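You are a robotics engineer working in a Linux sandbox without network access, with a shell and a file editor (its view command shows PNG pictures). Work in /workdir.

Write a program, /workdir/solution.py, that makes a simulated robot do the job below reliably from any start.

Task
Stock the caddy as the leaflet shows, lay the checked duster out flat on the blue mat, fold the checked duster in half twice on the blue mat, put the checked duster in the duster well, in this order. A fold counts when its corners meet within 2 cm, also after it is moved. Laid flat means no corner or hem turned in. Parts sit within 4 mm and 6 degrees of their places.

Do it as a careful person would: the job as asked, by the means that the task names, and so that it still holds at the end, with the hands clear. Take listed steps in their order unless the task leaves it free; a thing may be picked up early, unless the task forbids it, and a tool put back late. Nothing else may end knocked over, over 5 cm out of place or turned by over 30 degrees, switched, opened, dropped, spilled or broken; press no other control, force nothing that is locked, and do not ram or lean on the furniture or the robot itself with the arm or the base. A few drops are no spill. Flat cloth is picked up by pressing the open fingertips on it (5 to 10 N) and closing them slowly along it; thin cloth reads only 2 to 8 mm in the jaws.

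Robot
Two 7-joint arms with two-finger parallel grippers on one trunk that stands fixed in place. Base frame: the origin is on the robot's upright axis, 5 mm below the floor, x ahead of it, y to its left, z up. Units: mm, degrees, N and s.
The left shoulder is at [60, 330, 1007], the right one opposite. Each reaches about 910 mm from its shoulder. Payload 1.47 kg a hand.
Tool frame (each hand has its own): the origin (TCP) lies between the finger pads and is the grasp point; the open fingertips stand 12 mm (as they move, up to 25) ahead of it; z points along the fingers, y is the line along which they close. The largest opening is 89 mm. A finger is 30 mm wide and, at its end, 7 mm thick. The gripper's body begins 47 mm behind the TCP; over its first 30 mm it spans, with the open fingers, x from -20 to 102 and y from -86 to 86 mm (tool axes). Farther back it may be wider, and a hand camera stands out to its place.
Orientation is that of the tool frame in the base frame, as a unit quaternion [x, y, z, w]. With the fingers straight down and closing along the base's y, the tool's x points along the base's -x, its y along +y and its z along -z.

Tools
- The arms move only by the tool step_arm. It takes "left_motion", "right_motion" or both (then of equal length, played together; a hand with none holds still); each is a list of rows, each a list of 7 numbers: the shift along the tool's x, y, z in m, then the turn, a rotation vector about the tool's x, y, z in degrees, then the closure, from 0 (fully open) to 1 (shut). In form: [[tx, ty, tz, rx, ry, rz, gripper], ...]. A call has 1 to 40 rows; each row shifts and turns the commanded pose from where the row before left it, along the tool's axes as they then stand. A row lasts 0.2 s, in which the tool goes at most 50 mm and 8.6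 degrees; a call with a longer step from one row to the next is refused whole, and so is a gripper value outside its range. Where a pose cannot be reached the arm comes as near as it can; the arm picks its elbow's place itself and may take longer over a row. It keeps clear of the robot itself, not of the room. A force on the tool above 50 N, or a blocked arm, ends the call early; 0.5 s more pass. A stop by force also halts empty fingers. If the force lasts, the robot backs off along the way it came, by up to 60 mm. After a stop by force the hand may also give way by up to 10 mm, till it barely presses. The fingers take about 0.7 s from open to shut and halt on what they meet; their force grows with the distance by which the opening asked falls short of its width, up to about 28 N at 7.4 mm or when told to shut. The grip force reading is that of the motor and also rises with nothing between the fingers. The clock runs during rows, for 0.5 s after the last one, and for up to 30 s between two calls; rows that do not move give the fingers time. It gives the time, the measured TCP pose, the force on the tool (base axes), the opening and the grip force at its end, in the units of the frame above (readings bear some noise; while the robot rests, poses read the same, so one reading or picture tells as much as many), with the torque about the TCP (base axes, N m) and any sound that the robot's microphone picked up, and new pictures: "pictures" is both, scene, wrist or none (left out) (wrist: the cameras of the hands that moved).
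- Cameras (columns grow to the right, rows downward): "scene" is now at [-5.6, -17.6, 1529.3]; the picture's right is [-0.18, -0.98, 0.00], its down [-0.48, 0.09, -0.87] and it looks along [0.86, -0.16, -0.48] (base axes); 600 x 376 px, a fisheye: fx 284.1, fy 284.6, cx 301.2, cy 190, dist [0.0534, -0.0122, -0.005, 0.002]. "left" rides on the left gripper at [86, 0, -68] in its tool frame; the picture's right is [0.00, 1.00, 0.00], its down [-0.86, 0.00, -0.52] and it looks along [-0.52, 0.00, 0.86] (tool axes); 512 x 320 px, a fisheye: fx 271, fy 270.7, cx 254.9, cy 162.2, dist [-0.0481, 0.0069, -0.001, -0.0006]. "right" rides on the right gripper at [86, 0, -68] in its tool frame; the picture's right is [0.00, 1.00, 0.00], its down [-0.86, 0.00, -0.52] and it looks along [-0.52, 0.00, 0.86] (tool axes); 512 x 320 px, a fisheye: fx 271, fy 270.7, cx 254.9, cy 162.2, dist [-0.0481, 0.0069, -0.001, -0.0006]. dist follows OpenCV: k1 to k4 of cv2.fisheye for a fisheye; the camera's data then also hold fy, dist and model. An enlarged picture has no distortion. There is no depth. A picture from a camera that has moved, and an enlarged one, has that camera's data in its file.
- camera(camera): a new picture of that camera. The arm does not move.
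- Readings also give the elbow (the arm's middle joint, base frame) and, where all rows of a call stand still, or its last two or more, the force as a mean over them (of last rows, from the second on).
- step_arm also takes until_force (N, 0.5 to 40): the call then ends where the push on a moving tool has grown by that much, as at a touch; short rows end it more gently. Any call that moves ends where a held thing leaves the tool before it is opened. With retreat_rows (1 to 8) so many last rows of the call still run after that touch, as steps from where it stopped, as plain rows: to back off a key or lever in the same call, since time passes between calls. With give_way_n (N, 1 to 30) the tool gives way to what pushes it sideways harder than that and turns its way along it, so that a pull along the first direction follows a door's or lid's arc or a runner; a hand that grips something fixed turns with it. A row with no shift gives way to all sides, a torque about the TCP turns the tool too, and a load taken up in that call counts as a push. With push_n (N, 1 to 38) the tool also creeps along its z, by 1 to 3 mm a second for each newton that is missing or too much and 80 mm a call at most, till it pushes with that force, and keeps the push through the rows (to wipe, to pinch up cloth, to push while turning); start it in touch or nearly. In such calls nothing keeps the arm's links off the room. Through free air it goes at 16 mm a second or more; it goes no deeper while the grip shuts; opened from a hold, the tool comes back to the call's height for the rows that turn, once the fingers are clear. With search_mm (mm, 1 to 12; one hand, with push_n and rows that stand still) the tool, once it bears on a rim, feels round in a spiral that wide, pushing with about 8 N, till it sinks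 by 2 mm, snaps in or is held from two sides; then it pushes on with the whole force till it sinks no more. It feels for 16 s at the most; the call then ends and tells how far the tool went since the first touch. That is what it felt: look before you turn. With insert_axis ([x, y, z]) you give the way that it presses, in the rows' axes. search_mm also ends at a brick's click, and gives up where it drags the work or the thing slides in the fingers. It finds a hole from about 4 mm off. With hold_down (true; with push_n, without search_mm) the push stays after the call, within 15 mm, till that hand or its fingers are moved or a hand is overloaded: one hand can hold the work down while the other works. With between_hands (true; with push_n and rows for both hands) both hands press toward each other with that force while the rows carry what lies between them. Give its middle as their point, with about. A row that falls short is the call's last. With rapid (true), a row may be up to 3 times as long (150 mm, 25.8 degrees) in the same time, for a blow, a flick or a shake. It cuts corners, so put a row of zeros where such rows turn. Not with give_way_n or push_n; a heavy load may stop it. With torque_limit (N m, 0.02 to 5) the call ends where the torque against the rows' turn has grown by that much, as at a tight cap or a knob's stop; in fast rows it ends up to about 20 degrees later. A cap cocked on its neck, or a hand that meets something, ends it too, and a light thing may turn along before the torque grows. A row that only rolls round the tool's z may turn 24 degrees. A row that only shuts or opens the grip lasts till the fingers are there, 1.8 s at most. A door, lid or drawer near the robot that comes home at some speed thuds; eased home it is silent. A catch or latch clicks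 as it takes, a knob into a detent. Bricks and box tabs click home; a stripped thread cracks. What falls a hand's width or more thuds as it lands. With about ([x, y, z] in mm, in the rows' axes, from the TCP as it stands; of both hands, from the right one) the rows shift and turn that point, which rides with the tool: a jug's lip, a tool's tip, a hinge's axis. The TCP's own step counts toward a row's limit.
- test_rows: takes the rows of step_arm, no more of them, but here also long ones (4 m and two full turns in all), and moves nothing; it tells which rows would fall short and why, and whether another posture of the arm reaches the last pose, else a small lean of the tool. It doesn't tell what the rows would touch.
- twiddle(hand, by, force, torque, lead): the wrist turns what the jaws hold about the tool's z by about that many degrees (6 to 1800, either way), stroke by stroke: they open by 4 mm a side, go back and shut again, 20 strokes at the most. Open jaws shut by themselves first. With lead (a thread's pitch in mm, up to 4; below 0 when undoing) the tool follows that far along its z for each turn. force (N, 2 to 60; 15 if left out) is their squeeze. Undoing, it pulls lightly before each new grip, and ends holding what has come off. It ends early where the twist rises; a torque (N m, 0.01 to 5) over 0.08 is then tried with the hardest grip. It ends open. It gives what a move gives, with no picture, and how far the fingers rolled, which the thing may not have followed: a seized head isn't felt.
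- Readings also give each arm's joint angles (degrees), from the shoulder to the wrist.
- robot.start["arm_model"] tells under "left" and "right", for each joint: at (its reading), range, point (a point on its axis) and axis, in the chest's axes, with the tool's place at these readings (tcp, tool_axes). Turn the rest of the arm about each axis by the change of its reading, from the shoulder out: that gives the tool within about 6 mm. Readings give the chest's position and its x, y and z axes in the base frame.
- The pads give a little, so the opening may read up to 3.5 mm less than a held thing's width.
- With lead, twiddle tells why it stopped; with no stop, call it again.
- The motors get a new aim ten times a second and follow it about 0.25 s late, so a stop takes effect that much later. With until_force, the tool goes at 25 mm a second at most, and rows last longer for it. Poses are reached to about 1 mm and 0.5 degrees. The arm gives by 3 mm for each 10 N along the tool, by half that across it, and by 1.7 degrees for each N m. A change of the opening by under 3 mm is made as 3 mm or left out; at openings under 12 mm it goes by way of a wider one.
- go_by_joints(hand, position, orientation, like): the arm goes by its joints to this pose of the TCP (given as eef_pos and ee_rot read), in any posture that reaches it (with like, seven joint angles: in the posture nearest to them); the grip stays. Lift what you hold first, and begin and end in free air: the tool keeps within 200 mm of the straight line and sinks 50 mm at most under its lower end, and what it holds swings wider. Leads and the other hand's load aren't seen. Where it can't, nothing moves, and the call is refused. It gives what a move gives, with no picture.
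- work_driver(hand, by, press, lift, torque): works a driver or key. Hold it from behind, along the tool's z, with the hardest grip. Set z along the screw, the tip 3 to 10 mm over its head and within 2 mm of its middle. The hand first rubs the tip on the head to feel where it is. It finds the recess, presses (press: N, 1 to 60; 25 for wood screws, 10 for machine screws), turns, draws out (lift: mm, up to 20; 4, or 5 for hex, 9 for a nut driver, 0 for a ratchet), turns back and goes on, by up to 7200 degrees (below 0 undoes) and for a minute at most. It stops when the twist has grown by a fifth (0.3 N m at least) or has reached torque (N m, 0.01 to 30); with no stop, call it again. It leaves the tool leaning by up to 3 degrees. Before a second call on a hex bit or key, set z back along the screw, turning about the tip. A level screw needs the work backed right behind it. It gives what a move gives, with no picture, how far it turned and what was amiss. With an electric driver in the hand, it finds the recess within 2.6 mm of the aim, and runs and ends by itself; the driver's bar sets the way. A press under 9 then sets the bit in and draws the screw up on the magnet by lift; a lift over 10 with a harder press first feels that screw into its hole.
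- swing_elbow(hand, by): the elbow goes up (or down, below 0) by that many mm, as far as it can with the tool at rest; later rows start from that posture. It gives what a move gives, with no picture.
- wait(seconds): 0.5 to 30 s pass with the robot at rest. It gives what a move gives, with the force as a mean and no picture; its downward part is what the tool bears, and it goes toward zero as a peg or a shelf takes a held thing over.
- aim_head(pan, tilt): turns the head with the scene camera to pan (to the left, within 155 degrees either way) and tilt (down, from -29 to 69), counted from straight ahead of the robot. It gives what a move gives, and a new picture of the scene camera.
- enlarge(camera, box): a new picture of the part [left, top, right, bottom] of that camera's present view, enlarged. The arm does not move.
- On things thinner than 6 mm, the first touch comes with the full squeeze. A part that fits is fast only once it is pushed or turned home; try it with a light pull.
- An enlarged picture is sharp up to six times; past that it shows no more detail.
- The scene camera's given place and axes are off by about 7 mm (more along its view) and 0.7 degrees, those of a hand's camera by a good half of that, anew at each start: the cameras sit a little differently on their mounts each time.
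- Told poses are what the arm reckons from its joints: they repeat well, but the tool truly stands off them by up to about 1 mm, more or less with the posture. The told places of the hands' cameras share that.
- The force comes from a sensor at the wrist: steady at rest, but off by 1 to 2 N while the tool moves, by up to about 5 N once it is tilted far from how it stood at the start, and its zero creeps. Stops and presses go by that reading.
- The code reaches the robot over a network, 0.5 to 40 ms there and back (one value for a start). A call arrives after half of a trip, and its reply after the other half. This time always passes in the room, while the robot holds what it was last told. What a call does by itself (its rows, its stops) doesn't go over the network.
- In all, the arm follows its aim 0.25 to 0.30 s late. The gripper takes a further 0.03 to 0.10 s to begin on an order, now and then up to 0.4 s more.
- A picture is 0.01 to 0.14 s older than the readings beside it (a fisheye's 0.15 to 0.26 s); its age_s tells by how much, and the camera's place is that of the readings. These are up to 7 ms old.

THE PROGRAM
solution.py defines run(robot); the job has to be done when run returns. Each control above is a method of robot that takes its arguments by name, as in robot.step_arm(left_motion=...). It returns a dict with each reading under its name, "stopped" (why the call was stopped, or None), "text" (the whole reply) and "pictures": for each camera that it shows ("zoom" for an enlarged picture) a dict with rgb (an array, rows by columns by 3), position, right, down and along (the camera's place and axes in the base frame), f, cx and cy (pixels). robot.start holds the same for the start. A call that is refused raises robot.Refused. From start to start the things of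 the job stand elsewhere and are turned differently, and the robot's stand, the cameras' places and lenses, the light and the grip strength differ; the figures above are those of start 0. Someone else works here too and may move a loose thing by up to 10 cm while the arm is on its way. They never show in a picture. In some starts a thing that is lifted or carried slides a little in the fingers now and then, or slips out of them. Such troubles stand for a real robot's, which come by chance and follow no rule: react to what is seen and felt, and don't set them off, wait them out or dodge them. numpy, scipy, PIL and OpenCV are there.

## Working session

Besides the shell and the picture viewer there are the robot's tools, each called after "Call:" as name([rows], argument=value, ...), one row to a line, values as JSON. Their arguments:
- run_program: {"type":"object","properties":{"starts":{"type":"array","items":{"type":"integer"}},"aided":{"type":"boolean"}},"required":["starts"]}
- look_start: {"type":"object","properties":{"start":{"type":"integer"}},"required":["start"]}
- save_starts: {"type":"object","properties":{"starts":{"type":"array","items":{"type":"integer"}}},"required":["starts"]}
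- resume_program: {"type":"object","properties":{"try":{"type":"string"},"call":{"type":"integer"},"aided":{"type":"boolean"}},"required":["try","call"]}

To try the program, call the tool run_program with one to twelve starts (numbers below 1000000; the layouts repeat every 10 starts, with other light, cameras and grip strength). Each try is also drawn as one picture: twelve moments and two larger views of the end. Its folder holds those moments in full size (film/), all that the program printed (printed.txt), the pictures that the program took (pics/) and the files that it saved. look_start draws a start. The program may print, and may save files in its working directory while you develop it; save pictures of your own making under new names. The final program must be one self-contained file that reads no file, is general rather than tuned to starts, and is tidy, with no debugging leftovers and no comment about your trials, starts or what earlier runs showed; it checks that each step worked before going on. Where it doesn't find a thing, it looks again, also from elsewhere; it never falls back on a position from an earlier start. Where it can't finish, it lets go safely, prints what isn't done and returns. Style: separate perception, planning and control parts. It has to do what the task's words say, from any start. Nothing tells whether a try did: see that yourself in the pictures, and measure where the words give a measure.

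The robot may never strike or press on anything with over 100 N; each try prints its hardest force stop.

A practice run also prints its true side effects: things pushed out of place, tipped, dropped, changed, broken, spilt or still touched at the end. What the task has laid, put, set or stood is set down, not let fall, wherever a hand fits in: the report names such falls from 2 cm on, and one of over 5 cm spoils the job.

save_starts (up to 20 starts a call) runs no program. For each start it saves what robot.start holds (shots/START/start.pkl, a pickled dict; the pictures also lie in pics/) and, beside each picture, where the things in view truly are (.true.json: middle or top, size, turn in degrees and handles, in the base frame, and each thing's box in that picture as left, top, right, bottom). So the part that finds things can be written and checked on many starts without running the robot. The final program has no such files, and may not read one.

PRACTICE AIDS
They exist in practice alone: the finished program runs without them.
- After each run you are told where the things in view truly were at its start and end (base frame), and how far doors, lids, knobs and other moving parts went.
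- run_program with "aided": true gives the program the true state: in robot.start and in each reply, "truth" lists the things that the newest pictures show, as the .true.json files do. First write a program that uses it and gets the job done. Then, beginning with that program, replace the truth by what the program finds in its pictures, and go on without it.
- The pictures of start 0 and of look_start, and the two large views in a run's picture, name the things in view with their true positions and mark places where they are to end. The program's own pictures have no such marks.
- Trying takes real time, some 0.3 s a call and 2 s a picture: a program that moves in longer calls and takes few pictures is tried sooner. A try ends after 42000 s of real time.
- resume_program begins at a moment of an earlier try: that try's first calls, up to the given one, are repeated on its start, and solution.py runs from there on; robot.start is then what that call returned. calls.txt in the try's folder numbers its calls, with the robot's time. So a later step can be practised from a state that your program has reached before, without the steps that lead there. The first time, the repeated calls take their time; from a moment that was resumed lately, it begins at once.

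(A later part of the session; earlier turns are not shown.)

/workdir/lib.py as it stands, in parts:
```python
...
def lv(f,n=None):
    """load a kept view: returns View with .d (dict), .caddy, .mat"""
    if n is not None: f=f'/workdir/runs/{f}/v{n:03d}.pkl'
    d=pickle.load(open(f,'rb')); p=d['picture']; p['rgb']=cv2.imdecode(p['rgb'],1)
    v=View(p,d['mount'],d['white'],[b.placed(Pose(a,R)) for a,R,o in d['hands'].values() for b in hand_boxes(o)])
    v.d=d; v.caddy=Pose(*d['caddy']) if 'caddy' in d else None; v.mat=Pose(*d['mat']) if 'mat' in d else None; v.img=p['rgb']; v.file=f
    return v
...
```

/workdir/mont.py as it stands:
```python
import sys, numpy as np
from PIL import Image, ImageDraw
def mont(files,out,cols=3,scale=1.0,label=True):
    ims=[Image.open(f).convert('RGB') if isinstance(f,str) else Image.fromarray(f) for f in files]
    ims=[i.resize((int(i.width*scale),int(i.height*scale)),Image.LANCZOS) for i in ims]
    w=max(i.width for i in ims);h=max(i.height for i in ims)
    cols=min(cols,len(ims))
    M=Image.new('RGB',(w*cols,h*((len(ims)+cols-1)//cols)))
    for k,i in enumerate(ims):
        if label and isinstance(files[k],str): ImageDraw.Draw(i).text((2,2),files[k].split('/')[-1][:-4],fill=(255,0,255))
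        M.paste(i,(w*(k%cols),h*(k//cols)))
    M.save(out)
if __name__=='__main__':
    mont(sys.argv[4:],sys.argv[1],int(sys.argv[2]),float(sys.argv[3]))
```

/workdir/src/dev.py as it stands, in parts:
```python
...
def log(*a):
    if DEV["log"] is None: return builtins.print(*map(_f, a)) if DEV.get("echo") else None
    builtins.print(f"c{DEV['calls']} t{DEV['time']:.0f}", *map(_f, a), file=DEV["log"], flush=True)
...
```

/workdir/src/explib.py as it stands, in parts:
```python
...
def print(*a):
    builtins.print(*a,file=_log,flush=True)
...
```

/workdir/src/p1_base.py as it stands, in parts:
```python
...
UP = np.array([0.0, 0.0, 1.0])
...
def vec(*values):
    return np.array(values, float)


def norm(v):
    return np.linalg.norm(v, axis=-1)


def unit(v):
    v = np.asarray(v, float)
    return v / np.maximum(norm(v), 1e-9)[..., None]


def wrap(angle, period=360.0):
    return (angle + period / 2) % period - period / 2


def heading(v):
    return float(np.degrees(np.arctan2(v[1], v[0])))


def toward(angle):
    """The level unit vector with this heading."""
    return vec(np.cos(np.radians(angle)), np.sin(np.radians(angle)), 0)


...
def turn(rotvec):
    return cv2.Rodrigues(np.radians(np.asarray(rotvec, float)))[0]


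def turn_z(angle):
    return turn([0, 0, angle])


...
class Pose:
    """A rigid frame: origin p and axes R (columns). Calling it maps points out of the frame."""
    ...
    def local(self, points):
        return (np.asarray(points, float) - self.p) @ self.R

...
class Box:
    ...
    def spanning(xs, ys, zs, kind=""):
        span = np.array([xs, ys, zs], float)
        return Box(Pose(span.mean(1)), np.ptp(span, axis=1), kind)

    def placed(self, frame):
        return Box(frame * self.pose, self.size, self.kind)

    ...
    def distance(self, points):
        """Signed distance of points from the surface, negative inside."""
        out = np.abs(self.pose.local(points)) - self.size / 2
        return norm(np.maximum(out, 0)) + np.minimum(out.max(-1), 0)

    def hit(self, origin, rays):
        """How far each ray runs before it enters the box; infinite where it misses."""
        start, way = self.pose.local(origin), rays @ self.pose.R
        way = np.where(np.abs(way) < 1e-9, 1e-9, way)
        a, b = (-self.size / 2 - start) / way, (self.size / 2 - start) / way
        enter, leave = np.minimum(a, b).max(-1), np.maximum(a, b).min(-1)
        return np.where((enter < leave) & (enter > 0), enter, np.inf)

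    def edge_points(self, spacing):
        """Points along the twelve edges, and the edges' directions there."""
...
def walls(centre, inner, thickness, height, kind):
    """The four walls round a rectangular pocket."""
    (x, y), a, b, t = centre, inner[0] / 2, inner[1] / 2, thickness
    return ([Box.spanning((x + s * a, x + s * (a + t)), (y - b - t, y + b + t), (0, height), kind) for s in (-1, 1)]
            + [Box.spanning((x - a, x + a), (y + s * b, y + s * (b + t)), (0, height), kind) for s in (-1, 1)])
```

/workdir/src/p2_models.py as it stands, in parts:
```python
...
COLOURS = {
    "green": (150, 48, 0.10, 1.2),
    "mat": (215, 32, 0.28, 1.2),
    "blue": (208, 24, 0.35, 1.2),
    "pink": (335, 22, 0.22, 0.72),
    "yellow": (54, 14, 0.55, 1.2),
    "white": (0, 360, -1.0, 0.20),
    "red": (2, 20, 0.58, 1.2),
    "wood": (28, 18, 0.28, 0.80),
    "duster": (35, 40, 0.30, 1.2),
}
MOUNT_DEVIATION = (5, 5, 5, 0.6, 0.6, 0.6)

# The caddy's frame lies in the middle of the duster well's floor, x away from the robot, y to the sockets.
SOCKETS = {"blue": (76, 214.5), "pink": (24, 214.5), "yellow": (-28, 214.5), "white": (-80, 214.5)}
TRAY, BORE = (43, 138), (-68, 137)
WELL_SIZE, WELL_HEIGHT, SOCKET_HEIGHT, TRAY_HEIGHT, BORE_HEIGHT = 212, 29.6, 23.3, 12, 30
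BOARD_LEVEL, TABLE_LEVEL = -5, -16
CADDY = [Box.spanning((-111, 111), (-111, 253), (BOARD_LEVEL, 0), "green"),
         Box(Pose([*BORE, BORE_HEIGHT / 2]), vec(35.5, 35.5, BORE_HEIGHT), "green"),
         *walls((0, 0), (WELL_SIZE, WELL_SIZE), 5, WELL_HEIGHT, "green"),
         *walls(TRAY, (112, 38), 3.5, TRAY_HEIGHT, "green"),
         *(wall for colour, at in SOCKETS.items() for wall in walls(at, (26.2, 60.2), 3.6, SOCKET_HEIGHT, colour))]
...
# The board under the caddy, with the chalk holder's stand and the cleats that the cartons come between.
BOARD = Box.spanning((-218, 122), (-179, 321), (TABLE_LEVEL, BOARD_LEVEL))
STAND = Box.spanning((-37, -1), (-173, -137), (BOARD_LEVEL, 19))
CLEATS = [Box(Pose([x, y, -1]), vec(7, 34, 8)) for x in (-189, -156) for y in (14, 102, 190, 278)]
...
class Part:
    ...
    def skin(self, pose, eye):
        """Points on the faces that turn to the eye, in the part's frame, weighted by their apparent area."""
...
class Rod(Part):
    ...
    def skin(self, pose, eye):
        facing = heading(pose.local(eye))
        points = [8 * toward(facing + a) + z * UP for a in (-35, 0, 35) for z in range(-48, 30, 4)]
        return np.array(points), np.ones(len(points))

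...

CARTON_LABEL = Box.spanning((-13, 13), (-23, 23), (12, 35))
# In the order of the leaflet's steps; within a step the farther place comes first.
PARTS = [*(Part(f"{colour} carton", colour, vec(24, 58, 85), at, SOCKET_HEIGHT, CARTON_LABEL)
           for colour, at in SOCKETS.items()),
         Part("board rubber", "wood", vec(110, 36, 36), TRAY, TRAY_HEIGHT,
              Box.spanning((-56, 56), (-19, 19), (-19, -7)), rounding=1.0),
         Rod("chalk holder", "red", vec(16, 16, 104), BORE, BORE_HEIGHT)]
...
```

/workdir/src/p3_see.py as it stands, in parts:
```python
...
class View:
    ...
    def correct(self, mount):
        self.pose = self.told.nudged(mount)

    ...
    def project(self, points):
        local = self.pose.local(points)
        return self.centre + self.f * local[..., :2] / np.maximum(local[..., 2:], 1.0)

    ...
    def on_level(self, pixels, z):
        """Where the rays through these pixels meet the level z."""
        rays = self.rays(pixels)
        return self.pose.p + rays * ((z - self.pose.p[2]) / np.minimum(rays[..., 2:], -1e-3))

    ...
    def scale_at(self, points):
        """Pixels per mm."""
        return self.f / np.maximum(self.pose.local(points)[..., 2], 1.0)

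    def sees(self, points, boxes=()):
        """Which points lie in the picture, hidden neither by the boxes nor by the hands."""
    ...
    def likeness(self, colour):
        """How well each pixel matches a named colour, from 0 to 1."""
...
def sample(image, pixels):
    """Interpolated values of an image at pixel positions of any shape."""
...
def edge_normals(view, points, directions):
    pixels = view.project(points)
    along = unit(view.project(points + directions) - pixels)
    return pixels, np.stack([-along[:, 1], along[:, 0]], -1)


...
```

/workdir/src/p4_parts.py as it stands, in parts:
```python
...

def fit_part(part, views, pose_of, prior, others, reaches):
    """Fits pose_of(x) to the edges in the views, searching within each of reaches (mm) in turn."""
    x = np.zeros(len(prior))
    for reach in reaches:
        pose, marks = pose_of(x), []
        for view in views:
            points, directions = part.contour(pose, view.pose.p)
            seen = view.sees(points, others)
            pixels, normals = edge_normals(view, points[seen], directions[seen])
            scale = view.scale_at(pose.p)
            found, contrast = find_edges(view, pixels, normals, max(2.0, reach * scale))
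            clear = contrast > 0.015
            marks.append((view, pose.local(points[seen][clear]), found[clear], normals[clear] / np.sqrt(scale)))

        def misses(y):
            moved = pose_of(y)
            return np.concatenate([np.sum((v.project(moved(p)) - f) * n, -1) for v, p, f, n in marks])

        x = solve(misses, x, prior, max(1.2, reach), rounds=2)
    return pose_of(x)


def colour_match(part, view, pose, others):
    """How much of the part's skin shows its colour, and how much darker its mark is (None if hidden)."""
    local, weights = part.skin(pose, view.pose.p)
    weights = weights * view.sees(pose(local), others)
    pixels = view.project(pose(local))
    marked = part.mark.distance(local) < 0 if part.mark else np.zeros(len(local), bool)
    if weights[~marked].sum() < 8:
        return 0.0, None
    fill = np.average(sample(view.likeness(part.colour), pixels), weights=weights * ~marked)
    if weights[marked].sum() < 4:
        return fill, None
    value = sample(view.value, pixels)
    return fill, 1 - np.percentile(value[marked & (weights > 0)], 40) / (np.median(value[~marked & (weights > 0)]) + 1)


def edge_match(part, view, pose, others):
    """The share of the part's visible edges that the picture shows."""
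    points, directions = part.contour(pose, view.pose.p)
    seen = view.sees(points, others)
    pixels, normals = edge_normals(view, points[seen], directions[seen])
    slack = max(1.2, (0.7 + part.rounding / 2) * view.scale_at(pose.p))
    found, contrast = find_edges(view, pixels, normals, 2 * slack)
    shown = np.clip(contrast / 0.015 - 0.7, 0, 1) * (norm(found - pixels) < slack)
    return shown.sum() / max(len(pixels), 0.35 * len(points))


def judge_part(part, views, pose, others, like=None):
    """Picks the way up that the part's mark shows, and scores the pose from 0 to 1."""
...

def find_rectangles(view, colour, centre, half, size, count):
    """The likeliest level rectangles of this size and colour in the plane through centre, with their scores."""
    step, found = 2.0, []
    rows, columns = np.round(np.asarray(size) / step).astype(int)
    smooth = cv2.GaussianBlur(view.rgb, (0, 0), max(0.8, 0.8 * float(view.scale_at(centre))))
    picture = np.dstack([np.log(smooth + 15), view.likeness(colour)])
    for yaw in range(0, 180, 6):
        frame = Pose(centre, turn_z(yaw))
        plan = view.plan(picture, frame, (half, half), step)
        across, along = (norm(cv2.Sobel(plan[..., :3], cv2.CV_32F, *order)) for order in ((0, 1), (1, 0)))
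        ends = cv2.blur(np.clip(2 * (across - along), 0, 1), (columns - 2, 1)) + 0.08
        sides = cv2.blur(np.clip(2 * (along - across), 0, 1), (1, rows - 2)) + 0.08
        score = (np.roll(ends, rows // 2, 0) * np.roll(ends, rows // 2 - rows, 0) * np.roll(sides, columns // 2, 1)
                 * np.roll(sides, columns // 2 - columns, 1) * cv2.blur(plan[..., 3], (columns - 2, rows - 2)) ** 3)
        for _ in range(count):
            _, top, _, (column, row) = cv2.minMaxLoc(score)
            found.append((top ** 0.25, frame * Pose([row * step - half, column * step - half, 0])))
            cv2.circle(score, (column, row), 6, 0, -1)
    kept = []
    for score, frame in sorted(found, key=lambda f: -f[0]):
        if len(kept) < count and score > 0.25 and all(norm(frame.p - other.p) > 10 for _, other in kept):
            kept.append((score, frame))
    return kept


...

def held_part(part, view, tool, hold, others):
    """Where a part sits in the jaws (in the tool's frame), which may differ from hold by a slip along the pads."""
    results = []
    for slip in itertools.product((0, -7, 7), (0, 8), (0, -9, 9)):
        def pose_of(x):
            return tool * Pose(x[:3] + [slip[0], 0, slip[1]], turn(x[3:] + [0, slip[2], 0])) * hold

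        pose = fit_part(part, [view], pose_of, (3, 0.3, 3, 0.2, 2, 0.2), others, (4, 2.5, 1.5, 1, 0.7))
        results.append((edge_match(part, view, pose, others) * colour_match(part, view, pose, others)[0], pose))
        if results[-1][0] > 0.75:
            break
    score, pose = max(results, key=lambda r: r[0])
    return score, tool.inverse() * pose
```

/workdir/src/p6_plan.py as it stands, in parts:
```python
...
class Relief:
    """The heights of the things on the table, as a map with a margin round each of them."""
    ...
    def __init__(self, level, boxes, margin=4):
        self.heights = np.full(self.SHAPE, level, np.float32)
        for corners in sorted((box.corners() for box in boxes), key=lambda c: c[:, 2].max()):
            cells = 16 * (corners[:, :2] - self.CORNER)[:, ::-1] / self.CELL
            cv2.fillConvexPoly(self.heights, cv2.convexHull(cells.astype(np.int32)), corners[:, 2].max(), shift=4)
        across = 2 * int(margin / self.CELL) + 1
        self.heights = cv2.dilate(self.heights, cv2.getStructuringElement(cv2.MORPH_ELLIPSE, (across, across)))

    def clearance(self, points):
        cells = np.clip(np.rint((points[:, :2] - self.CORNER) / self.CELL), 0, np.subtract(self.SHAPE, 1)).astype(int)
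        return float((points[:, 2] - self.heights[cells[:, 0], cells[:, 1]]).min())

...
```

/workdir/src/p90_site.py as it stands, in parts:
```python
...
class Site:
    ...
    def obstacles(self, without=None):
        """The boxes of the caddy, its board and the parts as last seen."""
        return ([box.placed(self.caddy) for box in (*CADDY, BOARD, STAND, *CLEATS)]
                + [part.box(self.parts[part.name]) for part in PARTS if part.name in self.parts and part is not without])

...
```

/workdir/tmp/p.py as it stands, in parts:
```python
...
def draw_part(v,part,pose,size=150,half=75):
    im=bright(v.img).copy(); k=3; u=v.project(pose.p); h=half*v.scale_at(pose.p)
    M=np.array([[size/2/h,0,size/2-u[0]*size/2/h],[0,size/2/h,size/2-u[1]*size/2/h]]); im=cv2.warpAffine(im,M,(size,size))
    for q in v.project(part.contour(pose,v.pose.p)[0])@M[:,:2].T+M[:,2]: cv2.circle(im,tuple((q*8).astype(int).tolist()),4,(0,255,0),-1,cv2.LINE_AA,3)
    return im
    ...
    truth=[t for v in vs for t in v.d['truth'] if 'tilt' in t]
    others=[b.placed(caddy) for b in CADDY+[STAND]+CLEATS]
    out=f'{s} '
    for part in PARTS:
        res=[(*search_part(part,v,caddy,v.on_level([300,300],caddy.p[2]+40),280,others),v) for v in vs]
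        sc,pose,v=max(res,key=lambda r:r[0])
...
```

View /workdir/tmp/a.png

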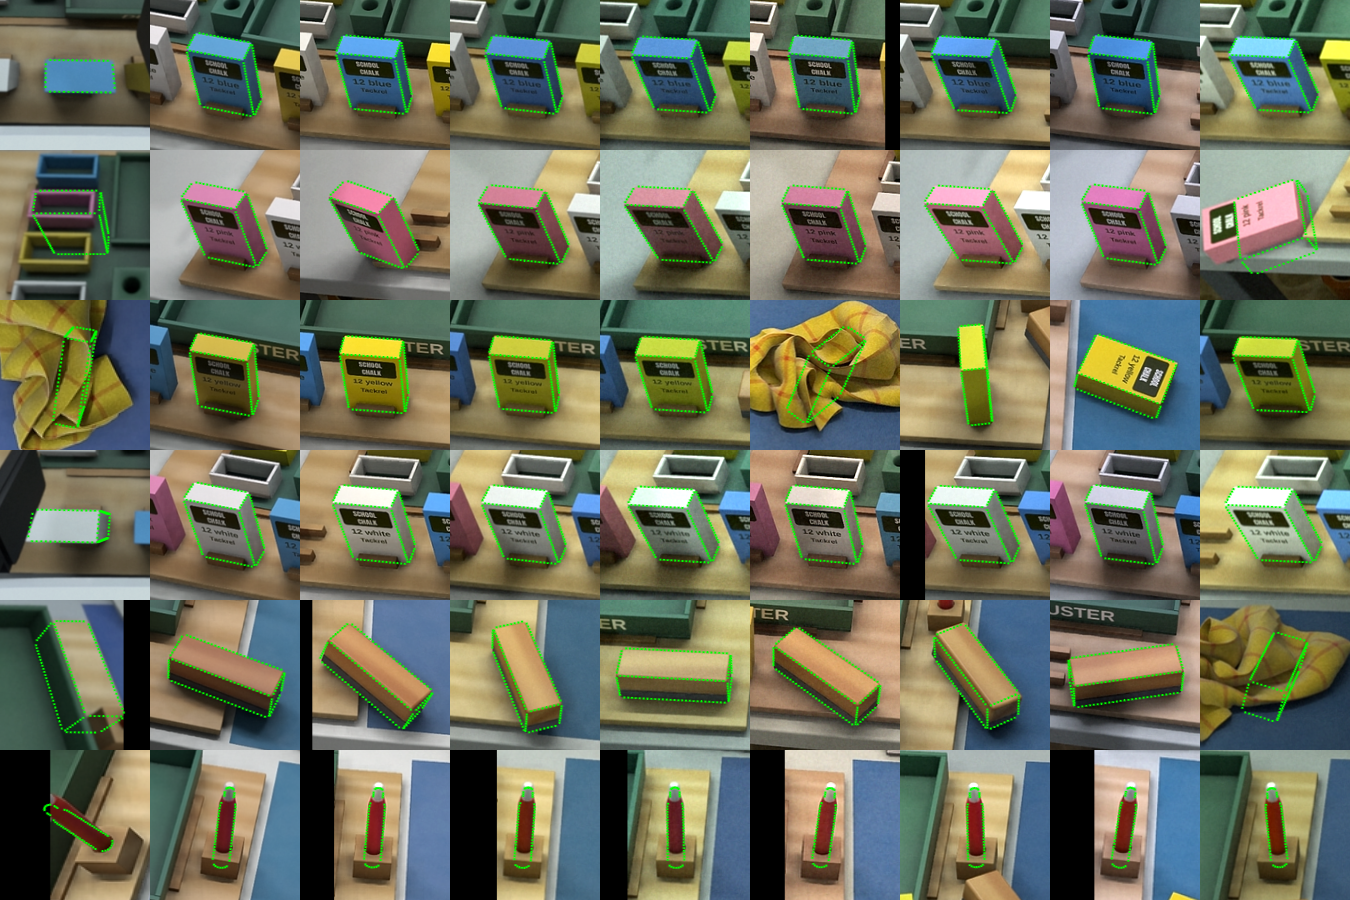

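```bash
cd /workdir && cat > tmp/c.py <<'E'
import sys; sys.path.insert(0,'/workdir')
from lib import *
rows={}
runs=sorted(glob.glob('runs/035_*')+glob.glob('runs/031_*'))+[f'runs/010_start{s}' for s in (11,12,13,15,16,17,18,19)]
for r in runs:
    mounts=lv(r+'/v012.pkl').d.get('mounts')
    for n in (2,4,6,8,10):
        v=lv(f'{r}/v{n:03d}.pkl')
        if mounts: v.correct(mounts[v.d['name']])
        elif n==10: v.correct(lv(r+'/v012.pkl').d['mount'])
        else: continue
        caddy=lv(r+'/v012.pkl').caddy
        T=[t for t in v.d['truth'] if t['name'] in('chalk carton','board rubber','chalk holder') and t['tilt']==0]
        bx=[Box(Pose(t['centre'],turn_z(t['yaw'])),vec(*t['size'])) for t in T]
        for t,b in zip(T,bx):
            y=caddy.local(t['centre'])[1]
            part=PARTS[4] if 'rubber' in t['name'] else PARTS[5] if 'holder' in t['name'] else PARTS[0]
            pose=Pose(t['centre'],turn_z(t['yaw']+90))
            loc,w=part.skin(pose,v.pose.p); ok=v.sees(pose(loc),[o for o in bx if o is not b]+[c.placed(caddy) for c in CADDY+CLEATS+[STAND]])
            if part.mark: ok&=part.mark.distance(loc)>2
            for name,sel in (('top',loc[:,2]>part.size[2]/2-.1),('side',loc[:,2]<part.size[2]/2-.1)):
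                if (ok&sel).sum()<25: continue
                rgb=np.median(sample(v.rgb,v.project(pose(loc[ok&sel]))),0); h,s,val=cv2.cvtColor(rgb[None,None].astype(np.float32),cv2.COLOR_RGB2HSV)[0,0]
                col=part.colour if part is not PARTS[0] else 'white' if s<.2 and abs(y-190)<50 else 'pink' if (h>280 or h<20) else 'yellow' if h<100 else 'blue'
                rows.setdefault((col,name),[]).append((wrap(h-COLOURS[col][0])+COLOURS[col][0],s,val))
for k in sorted(rows):
    a=np.array(rows[k]); print(k,len(a),'hue',np.percentile(a[:,0],(0,3,50,97,100)).round(),'sat',np.percentile(a[:,1],(0,3,50,97,100)),'val',np.percentile(a[:,2],(0,50,100)).round())
v=lv('010_start19',12); u=v.project(vec(485,726,v.caddy.p[2]+8)).astype(int); print(v.raw[u[1]-8,u[0]+22],v.hue[u[1]-8,u[0]+22],v.saturation[u[1]-8,u[0]+22],v.d['white'])
for s in (16,19):
  v=lv(f'010_start{s}',13); print([(t['name'],v.caddy.local(t['centre']).round(),t['yaw'],t['tilt']) for t in v.d['truth'] if t['name'] in('chalk carton','board rubber','chalk holder')])
E
python3 tmp/c.py
```

```text
('blue', 'side') 55 hue [180. 201. 211. 225. 235.] sat [0.12 0.16 0.44 0.61 0.61] val [ 47.  86. 119.]
('blue', 'top') 49 hue [205. 205. 211. 217. 218.] sat [0.19 0.48 0.59 0.65 0.67] val [ 31. 175. 236.]
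('pink', 'side') 41 hue [335. 336. 352. 368. 380.] sat [0.3  0.33 0.44 0.51 0.52] val [ 60. 103. 169.]
('pink', 'top') 25 hue [302. 319. 334. 347. 348.] sat [0.01 0.25 0.41 0.46 0.46] val [114. 187. 223.]
('red', 'side') 27 hue [-16. -10.   1.  13.  14.] sat [0.49 0.64 0.78 0.88 0.95] val [ 59.  84. 114.]
('white', 'side') 47 hue [20. 22. 33. 43. 64.] sat [0.05 0.06 0.15 0.19 0.19] val [ 70. 105. 156.]
('white', 'top') 56 hue [-147.  -70.   18.   41.   46.] sat [0.   0.01 0.02 0.05 0.05] val [116. 181. 234.]
('wood', 'side') 19 hue [24. 25. 31. 36. 37.] sat [0.46 0.48 0.6  0.66 0.68] val [ 55.  82. 115.]
('wood', 'top') 16 hue [21. 23. 30. 35. 35.] sat [0.37 0.38 0.45 0.59 0.6 ] val [129. 169. 200.]
('yellow', 'side') 77 hue [22. 26. 46. 56. 57.] sat [0.2  0.21 0.76 0.87 0.88] val [ 53. 104. 167.]
('yellow', 'top') 35 hue [46. 46. 50. 58. 59.] sat [0.55 0.58 0.75 0.8  0.81] val [154. 198. 241.]
[166. 109. 118.] 342.46036 0.39321384 [0.98 1.06 0.96]
[('chalk carton', array([-173.,  280.,   39.]), -88.0, 0), ('chalk carton', array([-173.,  192.,   39.]), -88.0, 0), ('chalk carton', array([-173.,  104.,   39.]), -88.0, 0), ('chalk carton', array([-173.,   16.,   39.]), -88.0, 0), ('board rubber', array([-186.,  -88.,   14.]), -35.0, 0), ('chalk holder', array([ -21., -155.,   48.]), -88.0, 0)]
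[('chalk carton', array([-200.,  376.,   -4.]), 35.0, 90), ('chalk carton', array([-172.,  191.,   38.]), -86.0, 0), ('chalk carton', array([-172.,  103.,   38.]), -86.0, 0), ('chalk carton', array([-174.,   15.,   38.]), -86.0, 0), ('board rubber', array([-150., -191.,   11.]), 116.0, 15), ('chalk holder', array([ -21., -156.,   47.]), -86.0, 0)]
```

```bash
cd /workdir && python3 - <<'E'
import re
s=open('src/p2_models.py').read()
s=s.replace('''    "blue": (208, 24, 0.35, 1.2),
    "pink": (335, 22, 0.22, 0.72),
    "yellow": (54, 14, 0.55, 1.2),
    "white": (0, 360, -1.0, 0.20),
    "red": (2, 20, 0.58, 1.2),
    "wood": (28, 18, 0.28, 0.80),
    "duster": (35, 40, 0.30, 1.2),
''','''    "blue": (210, 26, 0.24, 1.2),
    "pink": (342, 33, 0.14, 0.66),
    "yellow": (53, 17, 0.48, 1.2),
    "white": (0, 360, -1.0, 0.24),
    "red": (0, 21, 0.55, 1.2),
    "wood": (28, 16, 0.26, 0.78),
''')
s=s.replace('''         Box(Pose([*BORE, BORE_HEIGHT / 2]), vec(35.5, 35.5, BORE_HEIGHT), "green"),
''','''         *walls(BORE, (17.5, 17.5), 9, BORE_HEIGHT, "green"),
''')
a=s.index('BOARD = Box.spanning'); b=s.index('CARTON_LABEL =')
s=s[:a]+'''BOARD = [Box.spanning((-218, 122), (-179, 321), (TABLE_LEVEL, BOARD_LEVEL)),
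         *(wall.placed(Pose(BOARD_LEVEL * UP)) for wall in walls((-20, -155), (18, 18), 9, 24, "")),
         *(Box(Pose([x, y, -1]), vec(7, 34, 8)) for x in (-189, -156) for y in (15, 103, 191, 279))]


@dataclass(eq=False)
class Part:
    """A box-shaped part. Its frame lies in its middle with z up; mark is its dark label or felt."""
    name: str
    colour: str
    size: np.ndarray
    place: tuple
    mouth: float
    mark: Box = None
    rounding: float = 0.0
    spins = (0, 180)

    def box(self, pose):
        return Box(pose, self.size)

    def seat(self, caddy):
        return caddy * Pose([*self.place, self.size[2] / 2])

    def height(self, R):
        return float(np.abs(R[2]) @ self.size)

    @functools.cached_property
    def edges(self):
        return Box(Pose(), self.size - self.rounding).edge_points(4)

    @functools.cached_property
    def faces(self):
        return Box(Pose(), self.size).face_points(4)

    def contour(self, eye):
        """Points and directions of the edges that face the eye, all in the part's frame."""
        points, directions = self.edges
        seen = Box(Pose(), self.size - self.rounding).hit(eye, unit(points - eye)) > norm(points - eye) - 0.3
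        return points[seen], directions[seen]

    def skin(self, eye):
        """Points on the faces that turn to the eye, weighted by their apparent area."""
        points, normals = self.faces
        weights = np.sum(unit(eye - points) * normals, -1)
        return points[weights > 0.12], weights[weights > 0.12]

    def lookalikes(self, pose):
        """The poses in which the part fills the same space."""
        return [pose * Pose(R=R) for R in QUARTER_TURNS if np.allclose(np.abs(R) @ self.size, self.size)]

    def ways_to_lie(self):
        """One turn for each shape that it can show at rest, with its length along x unless it stands."""
        shapes = {tuple(np.abs(R) @ self.size): R for R in QUARTER_TURNS}
        return [R for (x, y, _), R in shapes.items() if x >= y]


class Rod(Part):
    """The chalk holder: a round red body with a white stick of chalk at its upper end."""
    spins = tuple(range(0, 360, 15))
    profile = ((-52, 27, 38, 38.1, 52), (8, 8, 6.2, 4.9, 4.9))

    def contour(self, eye):
        side = unit(np.cross(eye, UP))
        away = np.cross(side, UP) * np.sign(eye[2])
        heights = np.r_[np.arange(-48, 36, 4.0), 43, 46, 49]
        radii = np.interp(heights, *self.profile)
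        points = [np.outer(heights, UP) + s * np.outer(radii, side) for s in (-1, 1)]
        directions = [np.tile(UP, (2 * len(heights), 1))]
        arc = np.radians(np.linspace(-55, 55, 7))
        for height, radius in ((51.5, 4.6), (-51.5, -7.7)):
            points.append(height * UP + radius * (np.outer(np.cos(arc), away) + np.outer(np.sin(arc), side)))
            directions.append(np.outer(np.cos(arc), side) - np.outer(np.sin(arc), away))
        return np.vstack(points), np.vstack(directions)

    def skin(self, eye):
        points = np.vstack([8 * toward(heading(eye) + a) + np.outer(range(-48, 30, 4), UP) for a in (-35, 0, 35)])
        return points, np.ones(len(points))

    def lookalikes(self, pose):
        return [pose]

    def ways_to_lie(self):
        return [turn([0, angle, 0]) for angle in (0, 90, -90)]


'''+s[b:]
s=s.replace('''MOUNT_DEVIATION = (5, 5, 5, 0.6, 0.6, 0.6)
''','''MOUNT_DEVIATION = (5, 5, 5, 0.6, 0.6, 0.6)
QUARTER_TURNS = Rotation.create_group("O").as_matrix().round()
''')
open('src/p2_models.py','w').write(s)

s=open('src/p1_base.py').read()
s+='''
    def face_points(self, spacing):
        """Points spread over the six faces, and the outward directions there."""
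        points, normals = [], []
        for axis, side in itertools.product(range(3), (-1, 1)):
            spans = [np.linspace(-s / 2, s / 2, 2 * max(int(s / spacing), 1) + 1)[1::2] for s in self.size]
            spans[axis] = [side * self.size[axis] / 2]
            points.append(np.array(list(itertools.product(*spans))))
            normals.append(np.tile(side * self.pose.R[:, axis], (len(points[-1]), 1)))
        return self.pose(np.vstack(points)), np.vstack(normals)
'''
open('src/p1_base.py','w').write(s)

s=open('src/p4_parts.py').read()
s=s.replace('''def fit_part(''','''def seen_edges(part, view, pose, others):
    """The points of the part's edges that the view shows (in the part's frame), their pixels and the normals there."""
    points, directions = part.contour(pose.local(view.pose.p))
    seen = view.sees(pose(points), others)
    return points[seen], *edge_normals(view, pose(points[seen]), directions[seen] @ pose.R.T)


def fit_part(''',1)
s=s.replace('''            points, directions = part.contour(pose, view.pose.p)
            seen = view.sees(points, others)
            pixels, normals = edge_normals(view, points[seen], directions[seen])
            scale''','''            points, pixels, normals = seen_edges(part, view, pose, others)
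            scale''').replace("pose.local(points[seen][clear])","points[clear]")
s=s.replace("part.skin(pose, view.pose.p)","part.skin(pose.local(view.pose.p))")
s=s.replace('''    points, directions = part.contour(pose, view.pose.p)
    seen = view.sees(points, others)
    pixels, normals = edge_normals(view, points[seen], directions[seen])
    slack''','''    _, pixels, normals = seen_edges(part, view, pose, others)
    slack''').replace("0.35 * len(points))","0.35 * len(part.contour(pose.local(view.pose.p))[0]))")
a=s.index('def find_rectangles'); b=s.index('def held_part')
s=s[:a]+'''def resting_turns(part):
    """The turns in which the part may lie: level, or with one end propped up."""
    return [turn_z(yaw) @ turn([0, tilt, 0]) @ R for R in part.ways_to_lie() for yaw in np.arange(0, 180, 7.5)
            for tilt in ((0,) if part.height(R) > part.size.max() - 1 else (0, -13, 13))]


def edge_layers(view, shrink):
    """How strongly the shrunken picture shows an edge, in one layer for every 15 degrees of its normal."""
    picture = np.log(cv2.resize(view.rgb, None, fx=shrink, fy=shrink, interpolation=cv2.INTER_AREA) + 15)
    across, down = (cv2.Sobel(picture, cv2.CV_32F, *order) for order in ((1, 0), (0, 1)))
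    slopes = np.array([norm(across * c + down * s) for c, s, _ in map(toward, range(0, 180, 15))], np.float32)
    strength = np.clip(2 * (slopes - 1.5 * np.roll(slopes, 6, 0)), 0, 1)
    return (ndimage.maximum_filter(strength, (1, 3, 3)) * 2 + strength) / 3


def sightings(part, view, level):
    """Slides the part's shape over the view in each resting turn; gives (score, turn, pixel), the best first."""
    shrink = 0.6 / float(view.scale_at(view.on_level(view.centre, level)))
    colour = cv2.resize(view.likeness(part.colour), None, fx=shrink, fy=shrink, interpolation=cv2.INTER_AREA)
    tile, border, found = 56, 70, []
    layers = np.pad([*edge_layers(view, shrink), colour], ((0, 0), (border, border + tile), (border, border + tile)))
    tiles = np.lib.stride_tricks.sliding_window_view(layers, (tile, tile), axis=(1, 2))
    turns = resting_turns(part)

    def mean_over(layer, offsets):
        cells = np.rint(np.clip(offsets * shrink, -border, border)).astype(int) + border + corner
        return tiles[layer, cells[:, 1], cells[:, 0]].mean(0)

    for corner in map(np.array, itertools.product(range(0, colour.shape[1], tile), range(0, colour.shape[0], tile))):
        if mean_over(-1, np.zeros((1, 2))).sum() < 25:
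            continue
        pixel = (corner + tile / 2) / shrink
        middle = view.on_level(pixel, level)
        for R in turns:
            pose = Pose(middle, R)
            points, directions = (a[::2] for a in part.contour(pose.local(view.pose.p)))
            pixels, normals = edge_normals(view, pose(points), directions @ R.T)
            edges = mean_over(np.rint(np.arctan2(normals[:, 1], normals[:, 0]) * 12 / np.pi).astype(int) % 12, pixels - pixel)
            skin = part.skin(pose.local(view.pose.p))[0]
            fill = mean_over(-1, view.project(pose(skin[::len(skin) // 23 + 1])) - pixel)
            _, score, _, place = cv2.minMaxLoc(edges * np.minimum(fill, 0.75))
            found.append((score, R, (corner + place + 0.5) / shrink - 0.5))
    return sorted(found, key=lambda sighting: -sighting[0])


def resting_guesses(part, view, ground, count=8):
    """The likeliest distinct poses, each as far along its line of sight as the ground lets it lie."""
    kept, core = [], part.faces[0] * (1 - 7 / part.size)
    for _, R, pixel in sightings(part, view, ground.level + 25):
        shape = R * part.size @ R.T + 20 * isinstance(part, Rod) * np.outer(R[:, 2], UP)
        if all(norm(pixel - other) > 8 or np.abs(shape - known).max() > 14 for other, known, _ in kept):
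            poses = [Pose(view.on_level(pixel, ground.level + part.height(R) / 2 + rise), R) for rise in range(50)]
            kept.append((pixel, shape, next((pose for pose in poses if ground.clearance(pose(core)) > 3), poses[0])))
        if len(kept) == count:
            break
    return [pose for _, _, pose in kept]


def refine_part(part, views, pose, others, like=None):
    """Fits a pose that is near the truth; gives its score and the pose. One view alone leaves the height as it is."""
    others = [box for box in others if box.distance(pose.p) < 160]
    prior = (4, 4, 0.2, 0.7, 0.7, 4) if len(views) == 1 else (4, 4, 3, 2, 2, 4)
    fitted = fit_part(part, views, lambda x: Pose(pose.p + x[:3], turn(x[3:]) @ pose.R), prior, others, (5, 3, 2, 1))
    return judge_part(part, views, fitted, others, like)


def search_part(part, views, ground, others):
    """Looks for a part in any resting pose in the first view; gives the best score and pose over all views."""
    results = [refine_part(part, views, guess, others) for guess in resting_guesses(part, views[0], ground)]
    return max(results, key=lambda result: result[0], default=(0.0, None))


'''+s[b:]
open('src/p4_parts.py','w').write(s)
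s=open('src/p6_plan.py').read()
s=s.replace("        self.heights = np.full(self.SHAPE, level, np.float32)","        self.level, self.heights = level, np.full(self.SHAPE, level, np.float32)")
open('src/p6_plan.py','w').write(s)
s=open('src/p90_site.py').read()
s=s.replace("(*CADDY, BOARD, STAND, *CLEATS)","CADDY + BOARD").replace("part.box(self.parts[part.name]) for part in PARTS if part.name in self.parts and part is not without","part.box(pose) for part, pose in self.parts.items() if part is not without")
open('src/p90_site.py','w').write(s)
s=open('tmp/p.py').read()
s=s.replace("part.contour(pose,v.pose.p)[0]","pose(part.contour(pose.local(v.pose.p))[0])").replace("CADDY+[STAND]+CLEATS]","CADDY+BOARD]; ground=Relief(caddy.p[2]+TABLE_LEVEL,others,0)").replace("search_part(part,v,caddy,v.on_level([300,300],caddy.p[2]+40),280,others)","search_part(part,[v],ground,others)")
open('tmp/p.py','w').write(s)
E
cat > tmp/pp.sh <<'E'
cd /workdir; (OMP_NUM_THREADS=1 python3 tmp/p.py 11 12 13 15 > tmp/o1 &  OMP_NUM_THREADS=1 python3 tmp/p.py 16 17 18 19 > tmp/o2; wait); cat tmp/o1 tmp/o2; python3 -c "
import cv2,numpy as np
cv2.imwrite('/workdir/tmp/a.png',np.hstack([cv2.imread('/workdir/tmp/p11.png'),cv2.imread('/workdir/tmp/p16.png')]))"
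E
bash tmp/pp.sh
```

```text
Traceback (most recent call last):
  File "/workdir/tmp/p.py", line 16, in <module>
    res=[(*search_part(part,[v],ground,others),v) for v in vs]
           ~~~~~~~~~~~^^^^^^^^^^^^^^^^^^^^^^^^
  File "/workdir/src/p4_parts.py", line 141, in search_part
    results = [refine_part(part, views, guess, others) for guess in resting_guesses(part, views[0], ground)]
                                                                    ~~~~~~~~~~~~~~~^^^^^^^^^^^^^^^^^^^^^^^^
  File "/workdir/src/p4_parts.py", line 120, in resting_guesses
    kept, core = [], part.faces[0] * (1 - 7 / part.size)
                     ^^^^^^^^^^
  File "/workdir/src/p2_models.py", line 67, in faces
    return Box(Pose(), self.size).face_points(4)
           ^^^^^^^^^^^^^^^^^^^^^^^^^^^^^^^^^^
AttributeError: 'Box' object has no attribute 'face_points'. Did you mean: 'edge_points'?
Traceback (most recent call last):
  File "/workdir/tmp/p.py", line 16, in <module>
    res=[(*search_part(part,[v],ground,others),v) for v in vs]
           ~~~~~~~~~~~^^^^^^^^^^^^^^^^^^^^^^^^
  File "/workdir/src/p4_parts.py", line 141, in search_part
    results = [refine_part(part, views, guess, others) for guess in resting_guesses(part, views[0], ground)]
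                                                                    ~~~~~~~~~~~~~~~^^^^^^^^^^^^^^^^^^^^^^^^
  File "/workdir/src/p4_parts.py", line 120, in resting_guesses
    kept, core = [], part.faces[0] * (1 - 7 / part.size)
                     ^^^^^^^^^^
  File "/workdir/src/p2_models.py", line 67, in faces
    return Box(Pose(), self.size).face_points(4)
           ^^^^^^^^^^^^^^^^^^^^^^^^^^^^^^^^^^
AttributeError: 'Box' object has no attribute 'face_points'. Did you mean: 'edge_points'?
[ WARN:0@0.007] global loadsave.cpp:275 findDecoder imread_('/workdir/tmp/p11.png'): can't open/read file: check file path/integrity
Traceback (most recent call last):
  File "<string>", line 3, in <module>
    cv2.imwrite('/workdir/tmp/a.png',np.hstack([cv2.imread('/workdir/tmp/p11.png'),cv2.imread('/workdir/tmp/p16.png')]))
                                     ~~~~~~~~~^^^^^^^^^^^^^^^^^^^^^^^^^^^^^^^^^^^^^^^^^^^^^^^^^^^^^^^^^^^^^^^^^^^^^^^^^
ValueError: all the input arrays must have same number of dimensions, but the array at index 0 has 1 dimension(s) and the array at index 1 has 3 dimension(s)
```

```bash
cd /workdir && grep -n "^COLOURS\|^class\|^def \|face_points\|^QUARTER" src/p1_base.py src/p2_models.py
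```

```text
src/p1_base.py:24:class Trouble(Exception):
src/p1_base.py:28:def vec(*values):
src/p1_base.py:32:def norm(v):
src/p1_base.py:36:def unit(v):
src/p1_base.py:41:def wrap(angle, period=360.0):
src/p1_base.py:45:def heading(v):
src/p1_base.py:49:def toward(angle):
src/p1_base.py:54:def at_height(point, z):
src/p1_base.py:58:def turn(rotvec):
src/p1_base.py:62:def turn_z(angle):
src/p1_base.py:66:def angle_between(a, b):
src/p1_base.py:71:class Pose:
src/p1_base.py:107:class Box:
src/p1_base.py:150:class Rim:
src/p1_base.py:173:class Model:
src/p1_base.py:180:def walls(centre, inner, thickness, height, kind):
src/p1_base.py:187:    def face_points(self, spacing):
src/p2_models.py:3:COLOURS = {
src/p2_models.py:14:QUARTER_TURNS = Rotation.create_group("O").as_matrix().round()
src/p2_models.py:41:class Part:
src/p2_models.py:67:        return Box(Pose(), self.size).face_points(4)
src/p2_models.py:91:class Rod(Part):
src/p2_models.py:134:def leaflet_boxes(foot):
src/p2_models.py:139:def fingertip_lead(opening):
src/p2_models.py:144:def hand_boxes(opening):
src/p2_models.py:157:def hand_points(opening):
```

```bash
cd /workdir && python3 - <<'E'
s=open('src/p1_base.py').read()
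a=s.index('\n    def face_points'); f=s[a:]; s=s[:a]
s=s.replace('\n\n@dataclass\nclass Rim', f+'\n\n@dataclass\nclass Rim')
open('src/p1_base.py','w').write(s)
E
bash tmp/pp.sh 2>&1 | tail -12
```

```text
11 | blue  0.94 (0.39) e1.1 t0/0 | pink  0.97 (0.31) e1.1 t0/0 | yello 0.97 (0.57) e1.8 t0/0 | white 0.94 (0.62) e1.1 t0/0 | board 0.90 (0.31) e1.8 t1/0 | chalk 0.86 (0.31) e1.4 t0/0  24
12 | blue  0.95 (0.56) e1.0 t0/0 | pink  0.92 (0.29) e2.1 t0/0 | yello 0.97 (0.47) e1.0 t0/0 | white 0.92 (0.75) e1.8 t0/0 | board 0.82 (0.65) e3.0 t14/10 | chalk 0.86 (0.00) e3.6 t0/0  22
13 | blue  0.94 (0.56) e0.8 t0/0 | pink  0.94 (0.17) e0.9 t0/0 | yello 0.94 (0.53) e1.0 t0/0 | white 0.92 (0.59) e0.8 t0/0 | board 0.98 (0.74) e0.9 t1/0 | chalk 0.76 (0.32) e44.9 t102/0  22
15 | blue  0.94 (0.37) e1.4 t0/0 | pink  0.93 (0.14) e1.7 t0/0 | yello 0.96 (0.60) e1.5 t0/0 | white 0.92 (0.56) e1.6 t0/0 | board 0.84 (0.56) e1.1 t0/0 | chalk 0.84 (0.25) e3.4 t0/0  22
16 | blue  0.93 (0.47) e0.6 t0/0 | pink  0.95 (0.18) e1.4 t0/0 | yello 0.89 (0.57) e1.1 t0/0 | white 0.97 (0.55) e1.2 t0/0 | board 0.92 (0.53) e0.6 t1/0 | chalk 0.82 (0.28) e41.0 t104/0  20
17 | blue  0.95 (0.33) e0.4 t0/0 | pink  0.97 (0.19) e1.4 t0/0 | yello 0.89 (0.58) e1.1 t1/0 | white 0.92 (0.57) e1.3 t0/0 | board 0.79 (0.68) e199.2 t90/0 | chalk 0.76 (0.20) e38.1 t90/0  21
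18 | blue  0.94 (0.56) e2.1 t0/0 | pink  0.99 (0.21) e2.6 t0/0 | yello 0.98 (0.22) e2.4 t91/90 | white 0.95 (0.75) e2.1 t0/0 | board 0.89 (0.63) e2.3 t1/0 | chalk 0.78 (0.27) e4.4 t0/0  22
19 | blue  0.95 (0.26) e3.9 t0/0 | pink  0.85 (0.20) e5.9 t90/90 | yello 0.97 (0.50) e11.9 t1/0 | white 0.91 (0.68) e4.7 t0/0 | board 0.59 (0.54) e13.1 t13/15 | chalk 0.82 (0.17) e4.7 t0/0  21
```

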